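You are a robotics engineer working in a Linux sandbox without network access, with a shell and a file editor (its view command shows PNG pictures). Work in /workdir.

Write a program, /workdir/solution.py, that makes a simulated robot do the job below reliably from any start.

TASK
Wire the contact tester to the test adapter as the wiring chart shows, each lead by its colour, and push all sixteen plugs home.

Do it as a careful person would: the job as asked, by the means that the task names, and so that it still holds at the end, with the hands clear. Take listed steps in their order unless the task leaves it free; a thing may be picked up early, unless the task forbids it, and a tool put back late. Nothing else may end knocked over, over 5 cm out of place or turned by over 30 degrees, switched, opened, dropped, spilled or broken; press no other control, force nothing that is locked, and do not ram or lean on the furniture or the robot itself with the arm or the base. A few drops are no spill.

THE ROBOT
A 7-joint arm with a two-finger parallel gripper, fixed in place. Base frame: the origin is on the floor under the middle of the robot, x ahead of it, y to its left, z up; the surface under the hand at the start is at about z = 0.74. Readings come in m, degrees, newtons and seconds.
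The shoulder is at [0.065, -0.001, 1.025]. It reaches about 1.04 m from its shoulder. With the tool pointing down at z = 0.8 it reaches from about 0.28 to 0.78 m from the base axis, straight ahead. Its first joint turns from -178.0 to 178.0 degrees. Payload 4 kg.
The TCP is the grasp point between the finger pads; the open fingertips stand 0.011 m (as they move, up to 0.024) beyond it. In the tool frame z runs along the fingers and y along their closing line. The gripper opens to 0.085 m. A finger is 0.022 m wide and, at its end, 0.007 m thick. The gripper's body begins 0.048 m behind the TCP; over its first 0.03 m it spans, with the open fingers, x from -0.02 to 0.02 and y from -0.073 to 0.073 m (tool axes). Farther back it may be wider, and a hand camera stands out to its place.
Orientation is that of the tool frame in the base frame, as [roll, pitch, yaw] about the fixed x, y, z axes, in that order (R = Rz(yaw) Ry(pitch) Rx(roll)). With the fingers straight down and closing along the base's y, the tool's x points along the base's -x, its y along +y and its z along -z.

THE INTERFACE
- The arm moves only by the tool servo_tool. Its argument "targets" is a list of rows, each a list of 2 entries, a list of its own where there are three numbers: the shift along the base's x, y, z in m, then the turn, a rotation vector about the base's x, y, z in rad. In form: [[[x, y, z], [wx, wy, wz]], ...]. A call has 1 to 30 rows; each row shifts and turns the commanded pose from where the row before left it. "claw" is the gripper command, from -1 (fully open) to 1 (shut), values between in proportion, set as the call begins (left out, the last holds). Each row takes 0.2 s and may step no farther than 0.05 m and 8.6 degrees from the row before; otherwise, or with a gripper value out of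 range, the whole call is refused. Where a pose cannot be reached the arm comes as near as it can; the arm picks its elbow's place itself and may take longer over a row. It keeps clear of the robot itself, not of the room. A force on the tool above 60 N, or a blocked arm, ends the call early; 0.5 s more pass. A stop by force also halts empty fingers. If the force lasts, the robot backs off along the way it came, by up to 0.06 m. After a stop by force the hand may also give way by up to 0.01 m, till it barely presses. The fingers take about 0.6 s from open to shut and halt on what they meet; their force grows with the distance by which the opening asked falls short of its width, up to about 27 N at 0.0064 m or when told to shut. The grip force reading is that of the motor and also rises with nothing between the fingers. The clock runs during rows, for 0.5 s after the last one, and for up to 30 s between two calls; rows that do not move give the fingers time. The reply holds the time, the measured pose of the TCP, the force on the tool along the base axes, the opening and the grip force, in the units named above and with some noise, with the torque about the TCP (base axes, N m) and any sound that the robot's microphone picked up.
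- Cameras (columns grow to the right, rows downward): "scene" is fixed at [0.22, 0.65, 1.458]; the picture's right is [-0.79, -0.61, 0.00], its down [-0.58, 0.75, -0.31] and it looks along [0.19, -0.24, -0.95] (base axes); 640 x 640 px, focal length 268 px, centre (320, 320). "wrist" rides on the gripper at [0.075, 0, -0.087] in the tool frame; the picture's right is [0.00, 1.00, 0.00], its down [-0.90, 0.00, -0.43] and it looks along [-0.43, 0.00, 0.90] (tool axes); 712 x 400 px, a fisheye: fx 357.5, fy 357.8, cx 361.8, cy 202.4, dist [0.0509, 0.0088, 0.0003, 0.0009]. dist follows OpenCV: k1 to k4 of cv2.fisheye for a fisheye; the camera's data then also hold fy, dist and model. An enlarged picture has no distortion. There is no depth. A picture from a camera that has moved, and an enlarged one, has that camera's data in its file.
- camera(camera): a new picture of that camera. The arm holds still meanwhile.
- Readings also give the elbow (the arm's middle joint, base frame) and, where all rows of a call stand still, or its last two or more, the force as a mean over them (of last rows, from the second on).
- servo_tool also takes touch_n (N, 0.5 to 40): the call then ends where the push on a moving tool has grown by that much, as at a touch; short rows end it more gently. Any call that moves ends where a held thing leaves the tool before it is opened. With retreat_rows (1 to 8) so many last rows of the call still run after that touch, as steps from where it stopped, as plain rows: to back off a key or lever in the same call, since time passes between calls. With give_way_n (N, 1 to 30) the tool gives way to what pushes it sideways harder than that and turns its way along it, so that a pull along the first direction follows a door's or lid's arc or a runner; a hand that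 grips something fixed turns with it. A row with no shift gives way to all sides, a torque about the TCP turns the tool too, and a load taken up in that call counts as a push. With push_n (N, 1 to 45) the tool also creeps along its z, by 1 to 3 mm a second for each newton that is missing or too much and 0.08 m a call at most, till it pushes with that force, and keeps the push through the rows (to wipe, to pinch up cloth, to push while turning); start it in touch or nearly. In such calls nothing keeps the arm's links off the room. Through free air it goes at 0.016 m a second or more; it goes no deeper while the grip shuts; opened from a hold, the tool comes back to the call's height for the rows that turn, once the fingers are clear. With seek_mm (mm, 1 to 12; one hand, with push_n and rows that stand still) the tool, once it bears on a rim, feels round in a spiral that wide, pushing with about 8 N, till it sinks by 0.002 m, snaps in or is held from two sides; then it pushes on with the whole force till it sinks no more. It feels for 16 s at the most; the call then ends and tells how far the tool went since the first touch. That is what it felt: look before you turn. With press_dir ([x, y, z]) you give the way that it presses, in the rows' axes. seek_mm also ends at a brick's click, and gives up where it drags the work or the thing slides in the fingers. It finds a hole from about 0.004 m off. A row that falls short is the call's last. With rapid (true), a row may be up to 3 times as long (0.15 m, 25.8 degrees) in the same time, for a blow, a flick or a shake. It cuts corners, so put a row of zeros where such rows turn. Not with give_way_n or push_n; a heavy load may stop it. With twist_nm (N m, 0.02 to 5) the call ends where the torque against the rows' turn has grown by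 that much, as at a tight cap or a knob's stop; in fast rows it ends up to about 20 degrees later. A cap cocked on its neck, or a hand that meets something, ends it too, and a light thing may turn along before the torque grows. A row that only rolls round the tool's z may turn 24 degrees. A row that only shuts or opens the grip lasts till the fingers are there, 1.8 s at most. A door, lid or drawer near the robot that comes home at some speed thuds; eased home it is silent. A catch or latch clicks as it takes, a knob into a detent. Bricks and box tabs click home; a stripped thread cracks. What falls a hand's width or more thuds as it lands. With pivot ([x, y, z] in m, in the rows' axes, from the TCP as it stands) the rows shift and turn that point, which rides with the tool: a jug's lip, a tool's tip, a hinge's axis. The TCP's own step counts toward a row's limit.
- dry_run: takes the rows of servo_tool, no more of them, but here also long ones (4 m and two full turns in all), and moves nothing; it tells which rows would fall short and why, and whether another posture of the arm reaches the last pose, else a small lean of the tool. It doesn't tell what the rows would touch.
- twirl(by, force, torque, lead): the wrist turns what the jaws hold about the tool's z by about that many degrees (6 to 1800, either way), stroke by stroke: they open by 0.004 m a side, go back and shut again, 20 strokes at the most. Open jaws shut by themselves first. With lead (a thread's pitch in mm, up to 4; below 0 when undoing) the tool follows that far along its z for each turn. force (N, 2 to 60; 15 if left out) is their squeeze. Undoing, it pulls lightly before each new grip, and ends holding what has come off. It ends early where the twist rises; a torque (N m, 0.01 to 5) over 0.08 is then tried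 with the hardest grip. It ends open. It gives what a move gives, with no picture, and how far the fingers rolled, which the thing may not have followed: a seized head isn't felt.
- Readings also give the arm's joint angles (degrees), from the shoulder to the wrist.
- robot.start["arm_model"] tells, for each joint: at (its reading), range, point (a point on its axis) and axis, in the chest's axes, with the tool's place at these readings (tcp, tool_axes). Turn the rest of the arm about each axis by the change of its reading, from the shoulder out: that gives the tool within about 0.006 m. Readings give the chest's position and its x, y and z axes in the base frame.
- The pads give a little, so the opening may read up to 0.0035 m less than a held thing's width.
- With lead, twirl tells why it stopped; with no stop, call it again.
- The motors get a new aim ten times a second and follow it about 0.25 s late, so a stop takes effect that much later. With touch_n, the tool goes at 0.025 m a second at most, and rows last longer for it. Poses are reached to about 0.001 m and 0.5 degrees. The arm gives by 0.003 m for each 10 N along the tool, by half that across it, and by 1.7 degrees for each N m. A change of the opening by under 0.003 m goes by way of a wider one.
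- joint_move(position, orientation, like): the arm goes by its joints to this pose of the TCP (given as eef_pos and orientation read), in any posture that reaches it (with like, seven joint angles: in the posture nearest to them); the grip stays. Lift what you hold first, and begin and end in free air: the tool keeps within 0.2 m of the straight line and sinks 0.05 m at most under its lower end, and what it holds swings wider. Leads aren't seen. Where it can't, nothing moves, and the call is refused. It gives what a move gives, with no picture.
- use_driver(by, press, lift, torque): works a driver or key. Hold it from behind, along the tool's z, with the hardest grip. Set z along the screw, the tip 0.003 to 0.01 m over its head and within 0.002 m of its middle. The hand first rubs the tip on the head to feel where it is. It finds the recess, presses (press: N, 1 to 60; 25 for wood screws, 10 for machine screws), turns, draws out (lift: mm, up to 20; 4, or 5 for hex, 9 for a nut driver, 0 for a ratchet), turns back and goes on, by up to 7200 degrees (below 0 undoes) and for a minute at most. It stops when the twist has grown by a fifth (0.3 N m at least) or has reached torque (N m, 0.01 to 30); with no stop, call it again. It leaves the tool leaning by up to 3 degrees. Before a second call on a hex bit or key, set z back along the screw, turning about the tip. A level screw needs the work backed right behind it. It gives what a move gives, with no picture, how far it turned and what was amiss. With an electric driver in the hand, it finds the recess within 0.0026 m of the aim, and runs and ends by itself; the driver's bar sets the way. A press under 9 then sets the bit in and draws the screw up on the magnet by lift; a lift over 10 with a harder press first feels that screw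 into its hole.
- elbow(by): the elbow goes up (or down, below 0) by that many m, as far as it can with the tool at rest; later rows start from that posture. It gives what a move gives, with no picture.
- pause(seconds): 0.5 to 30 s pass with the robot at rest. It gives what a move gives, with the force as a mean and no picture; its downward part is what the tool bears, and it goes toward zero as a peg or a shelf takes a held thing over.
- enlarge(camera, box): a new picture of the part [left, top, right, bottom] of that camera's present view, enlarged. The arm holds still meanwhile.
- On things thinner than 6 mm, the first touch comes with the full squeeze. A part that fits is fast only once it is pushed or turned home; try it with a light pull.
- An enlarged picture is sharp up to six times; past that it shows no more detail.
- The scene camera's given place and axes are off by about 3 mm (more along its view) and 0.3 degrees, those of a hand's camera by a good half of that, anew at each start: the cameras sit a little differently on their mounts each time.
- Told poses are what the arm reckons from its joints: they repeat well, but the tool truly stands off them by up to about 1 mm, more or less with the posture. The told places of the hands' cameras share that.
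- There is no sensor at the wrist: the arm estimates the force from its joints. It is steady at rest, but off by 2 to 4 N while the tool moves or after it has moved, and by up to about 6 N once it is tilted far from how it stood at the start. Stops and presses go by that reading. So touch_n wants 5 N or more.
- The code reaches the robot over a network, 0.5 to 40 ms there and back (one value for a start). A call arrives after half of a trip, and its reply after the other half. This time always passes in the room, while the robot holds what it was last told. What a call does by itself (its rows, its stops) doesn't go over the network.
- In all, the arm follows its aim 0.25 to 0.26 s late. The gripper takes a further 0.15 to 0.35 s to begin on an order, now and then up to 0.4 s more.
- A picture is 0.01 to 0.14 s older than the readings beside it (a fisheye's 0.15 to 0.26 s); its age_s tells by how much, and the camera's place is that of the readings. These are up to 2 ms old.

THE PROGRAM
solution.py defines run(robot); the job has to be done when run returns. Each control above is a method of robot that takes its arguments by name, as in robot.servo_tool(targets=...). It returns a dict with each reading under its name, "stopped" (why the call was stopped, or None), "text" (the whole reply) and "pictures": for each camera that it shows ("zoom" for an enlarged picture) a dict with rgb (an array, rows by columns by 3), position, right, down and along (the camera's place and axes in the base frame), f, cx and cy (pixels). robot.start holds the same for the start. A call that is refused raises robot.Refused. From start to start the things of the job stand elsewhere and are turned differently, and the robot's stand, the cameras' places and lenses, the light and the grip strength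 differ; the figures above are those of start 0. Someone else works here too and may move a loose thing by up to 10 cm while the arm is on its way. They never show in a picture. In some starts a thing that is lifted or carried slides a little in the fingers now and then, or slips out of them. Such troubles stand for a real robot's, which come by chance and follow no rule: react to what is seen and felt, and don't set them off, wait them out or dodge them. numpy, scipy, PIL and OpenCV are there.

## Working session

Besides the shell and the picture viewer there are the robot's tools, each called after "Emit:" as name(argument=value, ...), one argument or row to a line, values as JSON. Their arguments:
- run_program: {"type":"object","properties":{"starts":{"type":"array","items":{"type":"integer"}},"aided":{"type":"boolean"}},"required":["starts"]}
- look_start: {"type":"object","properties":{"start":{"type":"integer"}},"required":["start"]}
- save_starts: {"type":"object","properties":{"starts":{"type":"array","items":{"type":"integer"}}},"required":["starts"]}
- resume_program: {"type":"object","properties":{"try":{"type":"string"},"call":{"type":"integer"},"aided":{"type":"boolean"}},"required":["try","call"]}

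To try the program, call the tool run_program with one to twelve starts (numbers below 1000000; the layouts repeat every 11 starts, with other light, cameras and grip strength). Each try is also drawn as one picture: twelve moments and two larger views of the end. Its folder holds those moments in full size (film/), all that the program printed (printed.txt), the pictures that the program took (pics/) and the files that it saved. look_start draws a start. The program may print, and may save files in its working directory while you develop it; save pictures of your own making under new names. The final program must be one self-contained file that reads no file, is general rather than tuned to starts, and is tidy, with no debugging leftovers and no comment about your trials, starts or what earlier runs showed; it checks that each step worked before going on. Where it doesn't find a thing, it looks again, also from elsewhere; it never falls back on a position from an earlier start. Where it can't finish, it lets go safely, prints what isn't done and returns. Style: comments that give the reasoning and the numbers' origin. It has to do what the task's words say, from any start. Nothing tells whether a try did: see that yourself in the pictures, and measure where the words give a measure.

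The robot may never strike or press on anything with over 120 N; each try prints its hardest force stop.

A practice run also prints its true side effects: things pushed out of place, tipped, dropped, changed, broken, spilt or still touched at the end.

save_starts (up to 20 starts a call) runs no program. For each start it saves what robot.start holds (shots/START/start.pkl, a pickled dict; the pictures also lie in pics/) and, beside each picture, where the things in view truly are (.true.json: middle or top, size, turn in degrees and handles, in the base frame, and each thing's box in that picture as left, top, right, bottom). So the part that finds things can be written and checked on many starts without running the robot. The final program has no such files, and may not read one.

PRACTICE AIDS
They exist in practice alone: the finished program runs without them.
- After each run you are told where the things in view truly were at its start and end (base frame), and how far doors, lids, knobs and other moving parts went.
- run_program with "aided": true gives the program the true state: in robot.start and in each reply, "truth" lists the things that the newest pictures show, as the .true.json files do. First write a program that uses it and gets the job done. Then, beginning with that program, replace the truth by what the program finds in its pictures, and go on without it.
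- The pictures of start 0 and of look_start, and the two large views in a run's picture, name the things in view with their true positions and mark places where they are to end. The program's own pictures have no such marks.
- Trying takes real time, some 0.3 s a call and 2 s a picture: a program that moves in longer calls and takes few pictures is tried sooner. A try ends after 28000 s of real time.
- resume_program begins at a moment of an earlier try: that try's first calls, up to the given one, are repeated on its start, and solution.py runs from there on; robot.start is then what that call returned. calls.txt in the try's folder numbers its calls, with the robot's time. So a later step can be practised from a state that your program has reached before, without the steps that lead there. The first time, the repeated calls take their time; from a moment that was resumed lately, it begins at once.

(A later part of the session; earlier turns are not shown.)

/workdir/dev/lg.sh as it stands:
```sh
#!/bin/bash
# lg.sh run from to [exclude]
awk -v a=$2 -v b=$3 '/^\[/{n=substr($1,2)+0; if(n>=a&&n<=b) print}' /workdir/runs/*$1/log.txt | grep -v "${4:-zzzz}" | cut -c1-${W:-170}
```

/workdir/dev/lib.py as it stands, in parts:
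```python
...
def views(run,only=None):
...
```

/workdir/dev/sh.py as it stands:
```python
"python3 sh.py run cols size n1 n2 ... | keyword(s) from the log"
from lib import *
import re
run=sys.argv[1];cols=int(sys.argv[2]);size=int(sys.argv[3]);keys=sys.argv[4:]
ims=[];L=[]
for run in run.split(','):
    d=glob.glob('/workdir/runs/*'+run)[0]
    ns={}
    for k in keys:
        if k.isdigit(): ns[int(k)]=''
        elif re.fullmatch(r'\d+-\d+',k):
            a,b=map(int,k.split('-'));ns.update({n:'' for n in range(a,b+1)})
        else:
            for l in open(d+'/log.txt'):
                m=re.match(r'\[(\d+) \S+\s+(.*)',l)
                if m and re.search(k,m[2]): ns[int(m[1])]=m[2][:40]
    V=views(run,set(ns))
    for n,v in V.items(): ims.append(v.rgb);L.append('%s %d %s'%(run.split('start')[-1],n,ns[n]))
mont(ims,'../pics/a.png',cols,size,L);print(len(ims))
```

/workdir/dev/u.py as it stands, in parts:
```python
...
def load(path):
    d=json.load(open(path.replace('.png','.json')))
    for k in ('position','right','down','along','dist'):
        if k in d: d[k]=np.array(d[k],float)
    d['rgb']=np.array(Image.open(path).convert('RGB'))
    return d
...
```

View /workdir/pics/a.png

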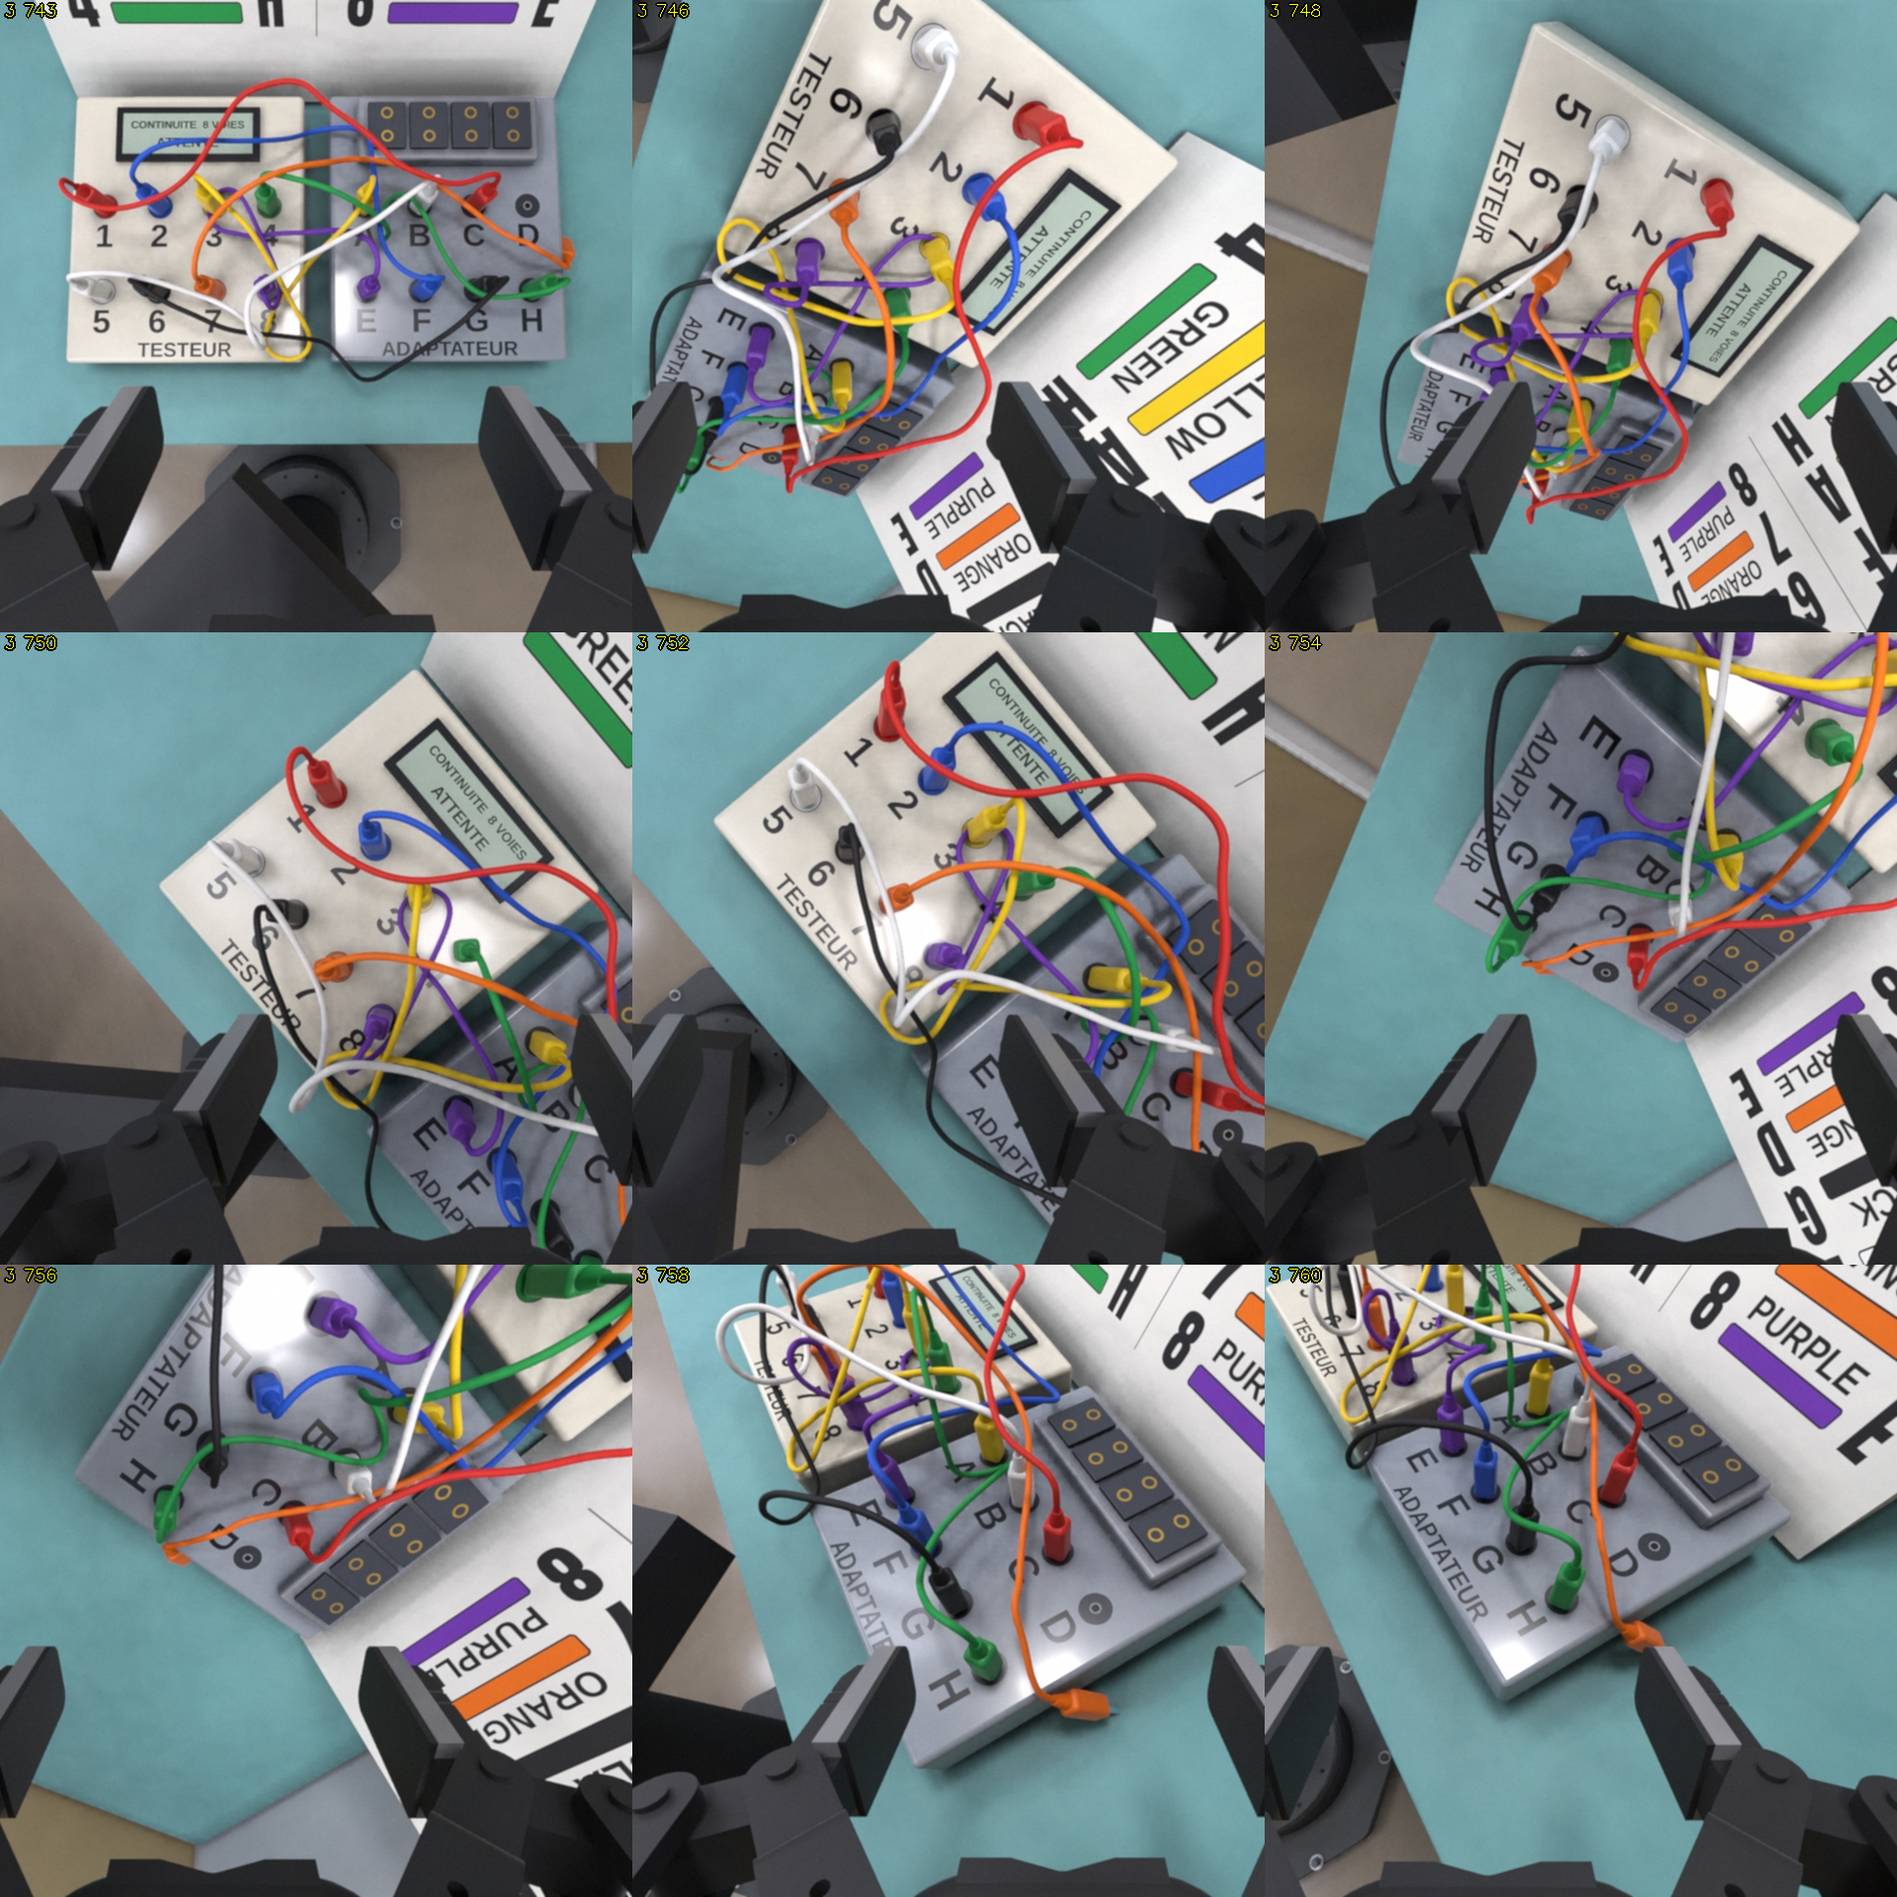

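```bash
cd /workdir/dev; python3 sh.py 015_start0,015_start17 4 480 inspect; python3 picks.py 015
```

```text
8
== 015_start0 1170/1571]
26 purple [471 33 6] h-179 .92, [465 60 6] h-179 .92 | y60 p75 +2 18/.66 18/.79** E
62 purple [393 -29 14] h-48 up31 .88 | y-30 p90 w0.0 !72 the fingers don't hold the plug'
78 purple [394 -27 13] h-48 up29 .89 | y-27 p90 k-15 l-10 6/.64 6/.75** 8
119 yellow [455 138 6] h-152 .93, [436 173 6] h-152 .93 | y174 p90 k15 l-10 +2 11/.66 11/.75** A
154 yellow [395 130 6] h62 .93 !154 FISH !158 unplug !159 pop !159 haul 13/.74** A
189 yellow [427 15 6] h48 .93 | y16 p90 11/.69 11/.79** 3
230 blue [-81 24 6] h10 .91, [-87 63 6] h10 .90 | y63 p65 10/.64 12/.82** 2
265 blue [-59 3 6] h-102 .91 | y4 p100 l10 +2 20/.59 22/.8** F
310 green [-108 -159 6] h13 .92, [-117 -120 6] h13 .92 | y-160 p75 12/.68 13/.78** 4
344 green [-36 -105 6] h-92 .79 !344 FISH !348 unplug !349 pop !349 haul !353 the arm didn't get there (it fel
363 green [-133 -108 6] h-32 .93, [-153 -26 14] h61 up-20 .84 | y-26 p55 9/.61 12/.78** 4
396 green [-129 -106 6] h-144 .90 | y-106 p65 11/.66 12/.83** H
444 black [450 -145 6] h155 .84, [466 -108 6] h155 .80, [195 63 85] h46 up47 .70 | y-146 p75 12/.73 12/.85** G
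480 black [422 -91 6] h-47 .87 | y-92 p90 14/.73 17/.86** 6
524 white [-107 146 6] h1 .94, [-107 105 6] h1 .94 | y146 p75 k-15 10/.6 15/.62** 5
559 white [-63 100 6] h90 .93 | y100 p55 k15 l-10 +2 10/.54 13/.69** B
597 orange [-105 -34 6] h-5 .93, [-110 -74 6] h-7 .93 | y-35 p65 k-15 8/.63 6/.73** 7
632 orange [-90 -93 6] h-123 .93 | y-93 p90 8/.64 10/.71** D
678 red [444 -59 6] h-167 .94, [443 -16 6] h-178 .93 | y-16 p75 14/.71 14/.81** C
713 red [433 -69 6] h-63 .93 | y-70 p75 12/.66 13/.84** 1
== 015_start1 13/17]

== 015_start17 1196/1615]
27 purple [440 32 6] h-172 .91, [446 61 6] h-177 .90 | y32 p90 l-10 +2 21/.66 21/.8** E
63 purple [372 80 6] h103 .78 !63 FISH !68 unplug !69 pop !69 haul 13/.79** E
104 purple [469 -0 12] h44 up-20 .78 | y-1 p55 k15 +2 13/.66 14/.79** 8
142 yellow [458 120 6] h83 .94, [402 108 6] h110 .94 | y121 p55 9/.68 5/.68*** A
181 yellow [390 61 19] h52 up-35 .89 | y61 p45 k-15 17/.7 17/.79** 3
219 blue [-79 53 6] h-3 .90, [-82 13 6] h-3 .89 | y14 p65 11/.64 11/.84** 2
254 blue [-60 70 6] h85 .90 | y70 p55 k15 l-10 +2 10/.64 10/.8** F
292 green [-85 -150 6] h20 .92, [-98 -112 6] h19 .92 | y-150 p65 15/.65 15/.83** 4
327 green [-38 -92 11] h-95 up-17 .89 !327 FISH !331 unplug !332 pop !332 haul 13/.81** 4
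362 green [-170 -22 6] h126 .84 | y-23 p65 10/.65 10/.84** H
404 black [461 -103 6] h171 .84, [455 -142 6] h170 .83 | y-143 p75 12/.71 12/.81** G
439 black [383 -46 6] h80 .73 | y-46 p45 k-40 l10 +4 w6.5 !445 the fingers don't hold the plug'
451 black [377 -28 6] h92 .74 !455 the fingers can't get at the plu
462 black [377 -28 6] h92 .78 !462 FISH !467 unplug !468 pop !468 haul 14/.77** G
500 black [443 9 10] h32 up-17 .85 | y9 p55 10/.75 11/.83** 6
539 white [-154 138 6] h13 .95, [-145 99 6] h12 .95 | y138 p45 k-28 6/.59 6/.69** 5
574 white [-97 103 6] h103 .95 | y103 p75 13/.54 13/.7** B
613 orange [-133 -69 6] h-3 .93, [-130 -29 6] h-2 .92 | y-70 p65 10/.65 13/.76** 7
648 orange [-81 -42 13] h-142 up-23 .87 | y-42 p65 w17.3 13/.68 13/.83** D
691 red [479 -54 6] h-154 .94, [465 -20 6] h-163 .94 | y-54 p90 18/.67 16/.55** C
726 red [436 14 6] h55 .94 | y14 p75 8/.71 8/.75** 1
== 015_start3 1147/1504]
22 purple [453 23 6] h172 .92, [461 62 6] h167 .92 | y62 p55 11/.64 16/.69** E
57 purple [402 2 25] h-38 up27 .73 | y2 p90 !72 STOP stopped in row 15: the held thing left the tool; the co !75 the fingers don't hold the plug'
81 purple [483 -9 13 ] h46 up-3 .90 | y-9 p90 16/.6 17/.77** 8
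121 yellow [449 145 6] h161 .94, [437 107 6] h161 .93 | y145 p65 10/.65 10/.73** A
156 yellow [387 109 6] h70 .91 | y110 p65 k-40 l10 +4 10/.66 10/.69** 3
194 blue [-90 58 6] h8 .88, [-84 18 6] h8 .87 | y58 p65 11/.65 11/.81** 2
229 blue [-60 0 6] h-104 .89 | y1 p100 l10 +2 21/.63 21/.79** F
274 green [-82 -132 6] h6 .91, [-86 -92 6] h5 .90 | y-132 p75 k-15 14/.68 14/.77** 4
308 green [-58 -60 12] h-111 up-20 .84 | y-60 p75 k-15 18/.61 17/.77** H
356 black [402 -140 6] h174 .87, [407 -101 6] h174 .85 | y-141 p75 k15 11/.71 11/.74** G
391 black [379 -79 6] h-68 .82 | y-80 p100 k-28 l-10 +2 14/.72 15/.74** 6
435 white [-139 159 6] h26 .94, [-121 123 6] h26 .94 | y159 p55 k-15 8/.54 8/.66** 5
470 white [-83 102 6] h100 .94 | y102 p55 k28 10/.52 9/.63** B
507 orange [-105 -58 6] h5 .93, [-107 -18 6] h3 .92 | y-18 p75 8/.66 10/.69** 7
542 orange [-85 -84 6] h-119 .93 | y-84 p90 k15 9/.67 9/.68** D
589 red [426 -54 6] h179 .93, [438 -27 6] h179 .93 | y-28 p75 +2 16/.7 16/.8** C
625 red [374 -68 6] h-88 .95 !625 FISH !629 unplug !630 pop !630 haul !631 STOP stopped in row 9: the arm was blocked; the commanded po !631 pop, thud !631 the arm didn't get there (stoppe !631  the fingers don't hold the plug !634 the arm didn't get there (it fel
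640 red [363 -161 6] h-104 .93 | y-161 p90 !649 haul 21/.66 -1/.6 34/.75 7/.66 7/.78** C
706 red [430 33 18 ] h108 up-25 .77 | y33 p75 20/.68 20/.81** 1
== 015_start5 13/14]

== 015_start8 12/16]
```

View /workdir/pics/a.png

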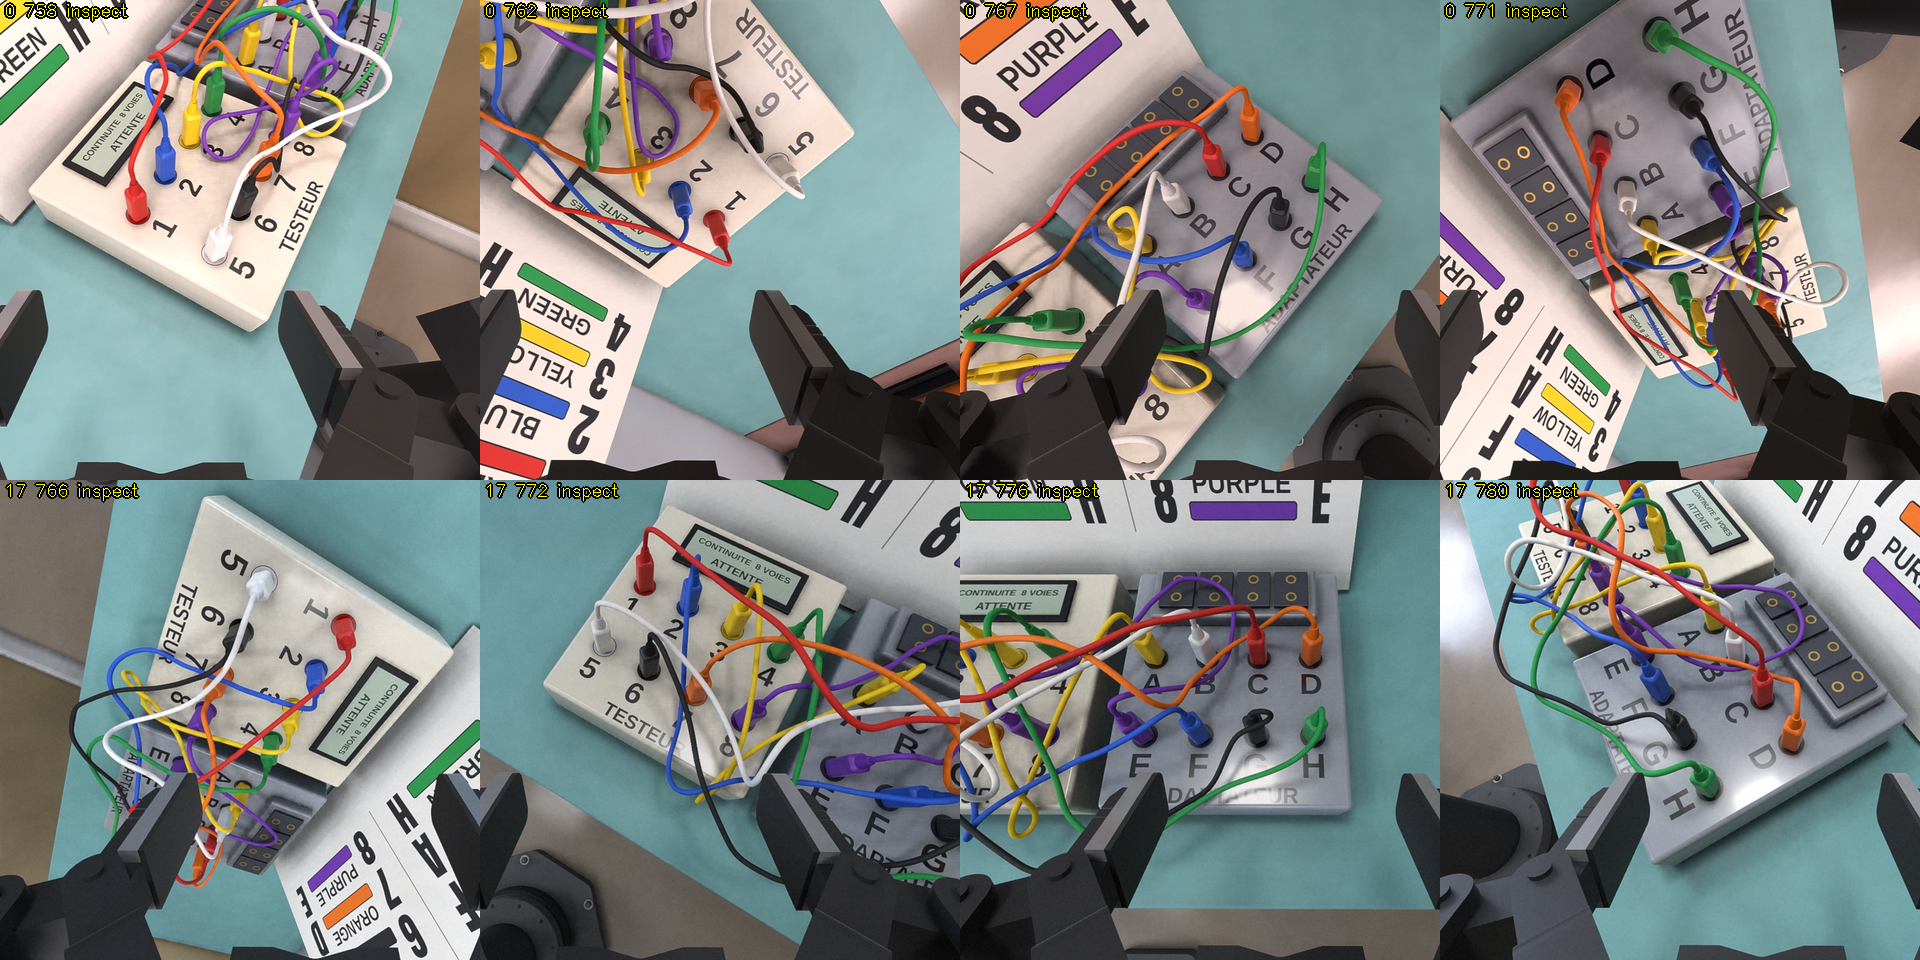

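```bash
cd /workdir; W=420 dev/lg.sh 015_start3 615 740; W=420 dev/lg.sh 015_start0 340 365; sed -n 625,636p runs/015_start3/calls.txt | cut -c1-250
```

```text
[616 917/1148]   peck [-0.7  0.2  0. ] [ 0.2  0.1 -8.6] [ 0.9 -1.5  4. ] False
[617 917/1154] HEARD snap
[617 919/1154]   push -18.6 [ 0.2 -5.9 26. ] snap False 0.0127 38.5
[621 923/1166] RESULT red C home
[621 923/1166] survey [ 0.45 -0.01  0.  ] 180.0 75.0 -0.4726
[625 928/1172] red x [Plug([374.4 -68.8   6.5] h-88 up0 s0.95)]
[625 928/1172] FISH red C [Plug([374.4 -68.8   6.5] h-88 up0 s0.95)]
[629 940/1192]   unplug 0.0137
[630 940/1201] HEARD pop
[630 942/1201]   unplugged pop [-2.838   5.2274 -4.3   ] 0.0137
[630 942/1201]   haul [ 0.3744 -0.0688  0.0065] 1.0
[631 942/1210] STOP stopped in row 9: the arm was blocked; the commanded pose is now the measured one
[631 942/1210] HEARD pop, thud
[631 944/1210] SHORT [ 0.2964 -0.0237  0.1551] [ 0.2964 -0.0237  0.1551] [ 16.7  22.  -10.8 112.3  -0.3  35.3  98.6] [-0.0695 -0.6365  7.4   ] time_s: 944.4
[631 944/1210] TROUBLE the arm didn't get there (stopped in row 9: the arm was blocked; the commanded pose is now the measured one)
[631 944/1210] TROUBLE2 the fingers don't hold the plug's body
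[633 947/1217] survey [ 0.45 -0.01  0.  ] 180.0 75.0 -0.5128
[634 951/1220] SHORT [0.4798 0.0263 0.2547] [0.4823 0.0306 0.2641] [  0.4  46.6 -13.5  48.4  -1.9  95.6 124.7] [-0.7207 -0.3266  1.02  ] time_s: 950.7
[634 951/1220] TROUBLE the arm didn't get there (it fell short)
[636 953/1222] survey [ 0.45 -0.01  0.  ] 180.0 75.0 -0.7792
[640 957/1227] red x [Plug([ 363.  -161.7    6.5] h-104 up0 s0.93)]
[640 957/1227]   grasp Plug([ 363.  -161.7    6.5] h-104 up0 s0.93) pitch 90 skew -15 lean 0 lift 0.0 ease 0.2759 cost 5.9513
[645 968/1235]   close Plug([ 363.3 -161.2    6.5] h-103 up0 s0.91) 0.8915
[645 968/1235]   grasp Plug([ 363.3 -161.2    6.5] h-103 up0 s0.91) pitch 90 skew 0 lean 0 lift 0.0 ease 0.0553 cost 5.0341
[649 973/1240]   gripped 0.0131 [ 0.0017 -0.0001  0.0004] [ 0.5165 -0.1475  0.02  ] [  26.7   35.5   22.9  127.2  -35.    23.4 -123.6] 38.8
[649 973/1240]   haul [ 0.363  -0.1617  0.0065] 0.9605
[658 996/1288]   swivel -0.11 3.8034 90.1004
[662 1007/1310]   swivelled [ 2.5854 -0.5196  1.1753] [1.2725 0.1438 0.5   ] 12.2919 0.0127
[666 1011/1316]   held [-8.2 -0.2 21.3] 21.1 0.66 moved [-0.3 -0.1 -4. ] 8.8 0.0127 guess -0.0028 0.0 0.0238 12.2919
[666 1011/1316]   stance C -180.0 1.0 3.03
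[669 1016/1330]   held [ 2.9 -0.1  8.4] -0.8 0.6 moved [ -1.7   0.1 -10.7] -21.9 0.0127 guess -0.0082 -0.0002 0.0213 21.0669
[669 1016/1330]   swivel -0.0 0.0158 -0.8
[674 1030/1359]   swivelled [ 6.043  -1.0194  1.2244] [6.078  1.7082 1.1   ] 5.7051 0.0127
[677 1032/1365]   held [-2.6 -0.  19.2] 34.4 0.75 moved [9.9 0.2 5.1] 28.7 0.0127 guess 0.0033 -0.0001 0.0083 5.7051
[677 1032/1365]   swivel 0.022 2.3904 34.4
[681 1044/1381]   swivelled [ 1.9498 -1.4518  0.0517] [0.7055 0.8498 0.5   ] 11.1303 0.0127
[685 1048/1388]   held [-2.6 -0.  19.8] 6.9 0.66 moved [-1.  -0.1  0.4] -4.2 0.0127 guess -0.0041 -0.0 0.0198 11.1303
[685 1048/1388]   stance C -145.0 1.0 0.956
[688 1053/1395]   held [-2.8 -0.1 20.1] 6.9 0.78 moved [-0.1 -0.   0.3] 0.0 0.0127 guess -0.0026 -0.0 0.0198 6.8803
[688 1053/1395]   ring None
[692 1057/1402]   peck [ 0.2 -0.8  0. ] [-0.  -0.6 -2.5] [-0.1  0.3  0.3] True
[697 1062/1410]   peck [ 0.2 -0.9  0. ] [ 0.1  0.7 -8.8] [ 1.  -0.7  2.7] False
[698 1062/1414] HEARD snap
[698 1065/1414]   push -18.4 [ 0.7  0.1 -0.3] snap True 0.0127 38.7
[702 1068/1421] RESULT red C home
[702 1068/1421] survey [ 0.45 -0.01  0.  ] 180.0 75.0 -0.803
[706 1073/1427] red x [Plug([430.3  33.   18. ] h108 up-25 s0.77)]
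[706 1073/1427]   grasp Plug([430.3  33.   18. ] h108 up-25 s0.77) pitch 55 skew 0 lean 0 lift 0.0 ease 1.0 cost 0.25
[708 1077/1430]   close Plug([429.8  33.   14.5] h108 up15 s0.76) 0.771
[708 1077/1430]   grasp Plug([429.8  33.   14.5] h108 up15 s0.76) pitch 75 skew 0 lean 0 lift 0.0 ease 0.9273 cost 0.9682
[712 1082/1433]   gripped 0.0137 [0.0003 0.0001 0.0003] [-1.2011 -0.5396  0.65  ] [-18.4  49.9 -28.9 106.  -20.1  15.4  83.3] 38.2
[712 1082/1433]   swivel 0.055 2.961 74.9573
[716 1092/1445]   swivelled [0.122  0.0059 0.2843] [ 1.5564 -0.4214  0.3   ] 7.9503 0.0127
[719 1094/1450]   held [-12.8  -0.2  31.2] 20.1 0.68 moved [-0.5 -0.4  4.6] 12.1 0.0127 guess -0.0054 0.0 0.0249 7.9503
[719 1094/1450]   stance 1 -120.0 1.0 0.9676
[726 1106/1465]   held [-13.3  -0.2  31.8] 20.4 0.81 moved [-0.3  0.1  0.5] 0.3 0.0127 guess -0.0128 -0.0002 0.0312 20.0503
[726 1106/1465]   ring [0.5 0.8 0. ]
[730 1110/1470]   peck [0.3 0.2 0. ] [ 0.2  0.2 -1.6] [ 0.7 -0.1  0.6] True
[735 1115/1475]   peck [0.5 0.5 0. ] [ 0.1 -0.1 -8.5] [-0.3 -1.7  3. ] False
[736 1115/1478] HEARD snap
[736 1117/1478]   push -18.3 [ 2.8 -5.1 24.1] snap False 0.0127 39.1
[740 1120/1482] RESULT red 1 home
[340 508/539] RESULT green 4 home
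[340 508/539] survey [-0.13 -0.01  0.  ] 0.0 85.0 0.464
[344 513/543] green x [Plug([ -36.3 -105.1    6.5] h-92 up0 s0.79)]
[344 513/544] FISH green 4 [Plug([ -36.3 -105.1    6.5] h-92 up0 s0.79)]
[348 521/550]   unplug 0.013
[349 521/553] HEARD pop
[349 523/553]   unplugged pop [ 1.4836  1.4863 -0.5   ] 0.013
[349 523/553]   haul [-0.0363 -0.1051  0.0065] 1.0
[353 536/569] SHORT [-0.0346 -0.097   0.5148] [-0.0546 -0.0756  0.5672] [ 30.4  16.1 -92.8  86.5  66.1  94.5 -88.3] [ 1.9073  2.0523 -1.1   ] time_s: 536.3
[353 536/569] TROUBLE the arm didn't get there (it fell short)
[359 548/583] survey [-0.13 -0.01  0.  ] 0.0 85.0 0.4285
[363 553/588] green x [Plug([-133.6 -108.8    6.5] h-32 up0 s0.93), Plug([-153.4  -26.1   14.7] h61 up-20 s0.84)]
[363 553/588]   grasp Plug([-133.6 -108.8    6.5] h-32 up0 s0.93) pitch 65 skew -15 lean 0 lift 0.0 ease 0.0693 cost 3.9209
[363 553/588]   grasp Plug([-153.4  -26.1   14.7] h61 up-20 s0.84) pitch 55 skew 0 lean 0 lift 0.0 ease 1.0 cost 0.25
[365 558/591]   close Plug([-153.4  -26.1   15.2] h62 up-23 s0.82) 0.775
[365 558/591]   grasp Plug([-153.4  -26.1   15.2] h62 up-23 s0.82) pitch 55 skew 0 lean 0 lift 0.0 ease 1.0 cost 0.25
625 927.9 s enlarge
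626 931.4 s servo_tool
627 932.1 s servo_tool
628 934.4 s servo_tool
629 939.9 s servo_tool
630 942.0 s servo_tool
631 944.4 s servo_tool
632 946.3 s servo_tool
633 947.4 s servo_tool
634 950.7 s servo_tool
635 952.2 s servo_tool
636 953.3 s servo_tool
```

```bash
cd /workdir/dev; python3 sh.py 015_start3 4 480 580-640
```

```text
12
```

View /workdir/pics/a.png

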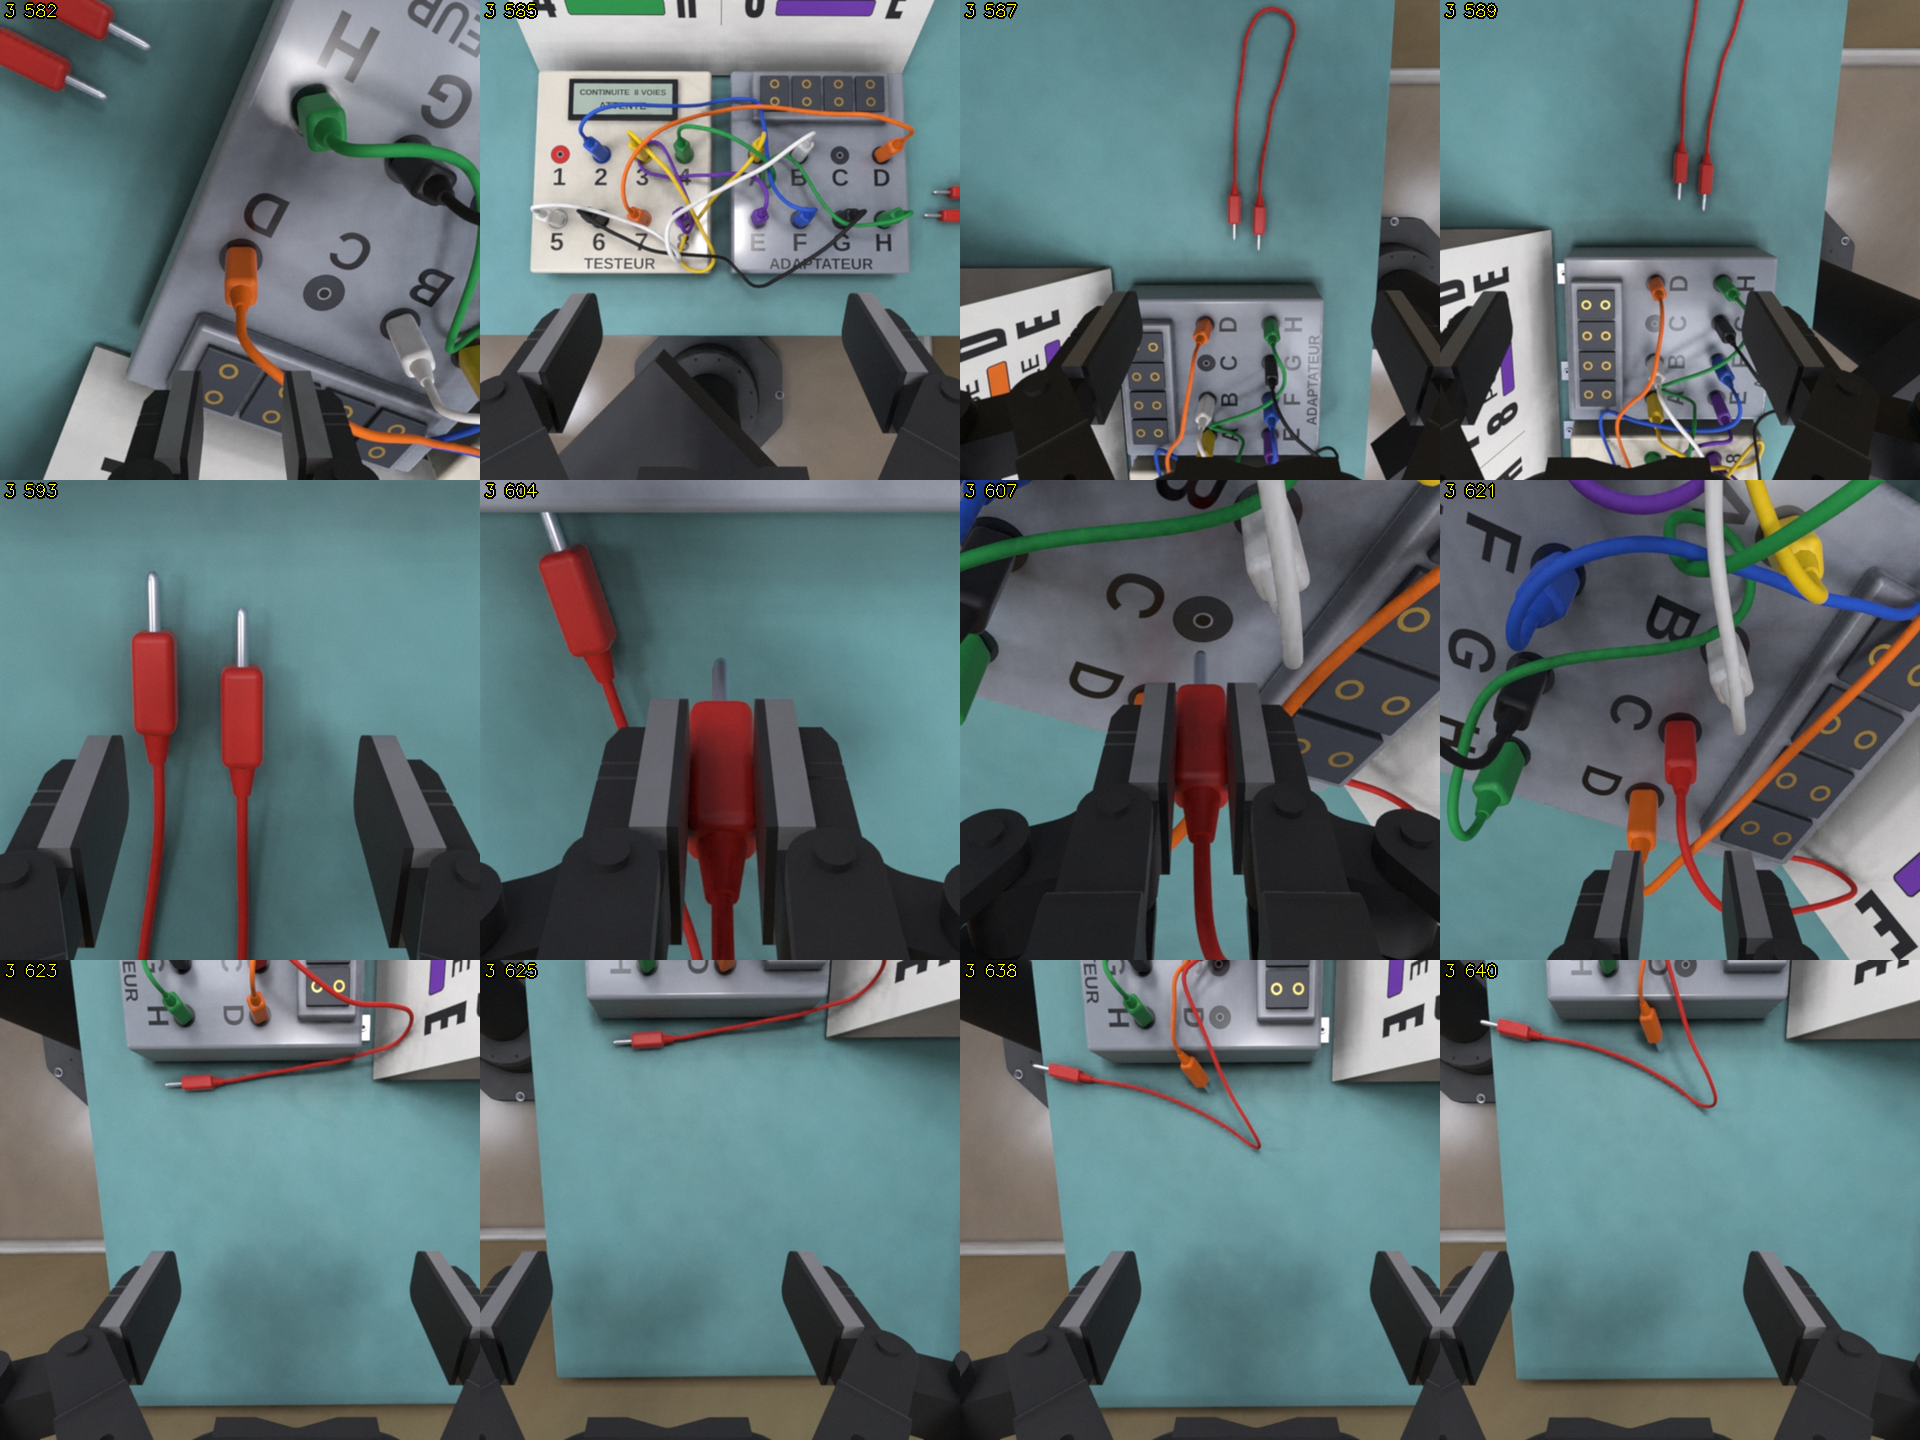

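```bash
cd /workdir/dev; cat > th.py <<'E'
"truth history of plugs near sockets: th.py run"
import pickle,glob,sys,numpy as np
for run in sorted(glob.glob('/workdir/runs/'+sys.argv[1]+'*')):
    last={};print(run)
    with open(run+'/views.pkl','rb') as f:
        while True:
            try: d=pickle.load(f)
            except EOFError: break
            if '-v' in sys.argv and d['n']>700: print(d['truth']);break
            T=d['truth'] or []
            if isinstance(T,dict): T=sum([v if isinstance(v,list) else v.get('things',[]) for v in T.values()],[])
            for t in T:
                c=t.get('middle') or t.get('top')
                if c and 0.80<c[2]<0.815 and 'plug' in t['name']:
                    key=(t['name'],round(c[0],2),round(c[1],2))
                    if last.get(key)!=c[2]: print(' ',d['n'],key,c[2])
                    last[key]=c[2]
E
python3 th.py 015_start3 -v | cut -c1-1500 | tail -30
```

```text
/workdir/runs/015_start3
[{'name': 'red test lead', 'centre': [0.478, 0.18, 0.809], 'corners': [[0.557, 0.115, 0.756], [0.569, 0.131, 0.75], [0.454, 0.235, 0.852], [0.418, 0.183, 0.795]], 'top_z': 0.871}, {'name': 'red test plug', 'centre': [0.453, 0.233, 0.802], 'size': [0.013, 0.013, 0.06], 'yaw': 80.0, 'tilt': 1, 'foot_top_z': [0.772, 0.832]}, {'name': 'red test plug', 'centre': [0.581, 0.156, 0.749], 'size': [0.013, 0.013, 0.06], 'yaw': 150.0, 'tilt': 88, 'foot_top_z': [0.739, 0.759]}, {'name': 'blue test lead', 'centre': [0.368, 0.326, 0.834], 'corners': [[0.426, 0.324, 0.815], [0.309, 0.4, 0.858], [0.282, 0.404, 0.83], [0.376, 0.215, 0.851]], 'top_z': 0.858}, {'name': 'blue test plug', 'centre': [0.377, 0.216, 0.802], 'size': [0.013, 0.013, 0.06], 'yaw': -176.0, 'tilt': 0, 'foot_top_z': [0.772, 0.832]}, {'name': 'blue test plug', 'centre':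 [0.282, 0.404, 0.802], 'size': [0.013, 0.013, 0.06], 'yaw': -80.0, 'tilt': 0, 'foot_top_z': [0.772, 0.832]}, {'name': 'yellow test lead', 'centre': [0.315, 0.295, 0.832], 'corners': [[0.281, 0.245, 0.796], [0.393, 0.293, 0.83], [0.312, 0.374, 0.832], [0.263, 0.262, 0.793]], 'top_z': 0.861}, {'name': 'yellow test plug', 'centre': [0.312, 0.374, 0.804], 'size': [0.013, 0.013, 0.06], 'yaw': 104.0, 'tilt': 0, 'foot_top_z': [0.774, 0.834]}, {'name': 'yellow test plug', 'centre': [0.394, 0.292, 0.802], 'size': [0.013, 0.013, 0.06], 'yaw': -7.0, 'tilt': 1, 'foot_top_z': [0.772, 0.832]}, {'name': 'green test lead', 'centre': [0.388, 0.253, 0.834], 'corners': [[0.436,
```

```bash
cd /workdir/dev; sed -i "s/c=t.get('middle') or t.get('top')/c=t['centre']/; s/if c and 0.80<c\[2\]<0.815 and 'plug' in t\['name'\]:/if 0.80<c[2]<0.815 and 'plug' in t['name'] and t['tilt']<8:/; s/if last.get(key)!=c\[2\]:/if last.get(key,0.802)!=c[2]:/" th.py; python3 th.py 015; python3 th.py 011; ../dev/lg.sh 015_start3 160 192
```

```text
/workdir/runs/015_start0
/workdir/runs/015_start1
/workdir/runs/015_start17
/workdir/runs/015_start3
  187 ('yellow test plug', 0.31, 0.37) 0.804
/workdir/runs/015_start5
/workdir/runs/015_start8
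/workdir/runs/011_start0
  255 ('green test plug', 0.38, 0.38) 0.803
  258 ('blue test plug', 0.32, 0.44) 0.803
  401 ('yellow test plug', 0.43, 0.33) 0.803
  401 ('green test plug', 0.47, 0.19) 0.803
  401 ('green test plug', 0.38, 0.38) 0.812
/workdir/runs/011_start1
  329 ('green test plug', 0.58, 0.16) 0.803
  433 ('white test plug', 0.56, 0.26) 0.805
  553 ('blue test plug', 0.52, 0.22) 0.803
/workdir/runs/011_start17
  227 ('blue test plug', 0.49, 0.4) 0.805
/workdir/runs/011_start3
  454 ('white test plug', 0.42, 0.26) 0.809
[162 242/230]   gripped 0.0137 [ 0.0002  0.0001 -0.0001] [ 1.1176 -0.2101  1.32  ] [ -1.   52.4 -13.2  92.8 -41.1  31.2  91.8] 38.7
[162 242/230]   swivel 0.066 0.6039 64.8857
[165 251/240]   swivelled [ 0.6179  0.1045 -0.1762] [ 2.407  -1.5512 -0.1   ] 9.039 0.0127
[168 253/244]   held [-9.4 -0.1 33.4] 9.7 0.66 moved [-1.1 -0.1  4.9] 0.7 0.0127 guess -0.0078 -0.0 0.0284 9.039
[168 253/244]   stance 3 -120.0 1.0 0.0016
[173 263/258]   held [-10.1  -0.   34. ] 10.4 0.69 moved [-0.3  0.4  0.6] 0.7 0.0127 guess -0.0094 -0.0001 0.0334 9.714
[173 263/258]   ring [ 0.2  0.2 -0. ]
[177 267/263]   peck [-0.7 -0.4  0. ] [-0.6 -0.3 -1.5] [ 0.3 -1.6  0.3] True
[182 272/271]   peck [0.3 0.7 0. ] [-0.   1.  -8.1] [0.9 1.8 3.1] False
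[183 272/275] HEARD snap
[183 274/275]   push -18.7 [ 2.9 -4.  25.1] snap False 0.0127 39.5
[187 278/281] RESULT yellow 3 home
[190 284/285] panel yellow
[190 284/285] survey [-0.13 -0.01  0.  ] 180.0 75.0 -0.077
```

```bash
cd /workdir/dev; python3 sh.py 015_start3 3 640 173 187 190
```

```text
3
```

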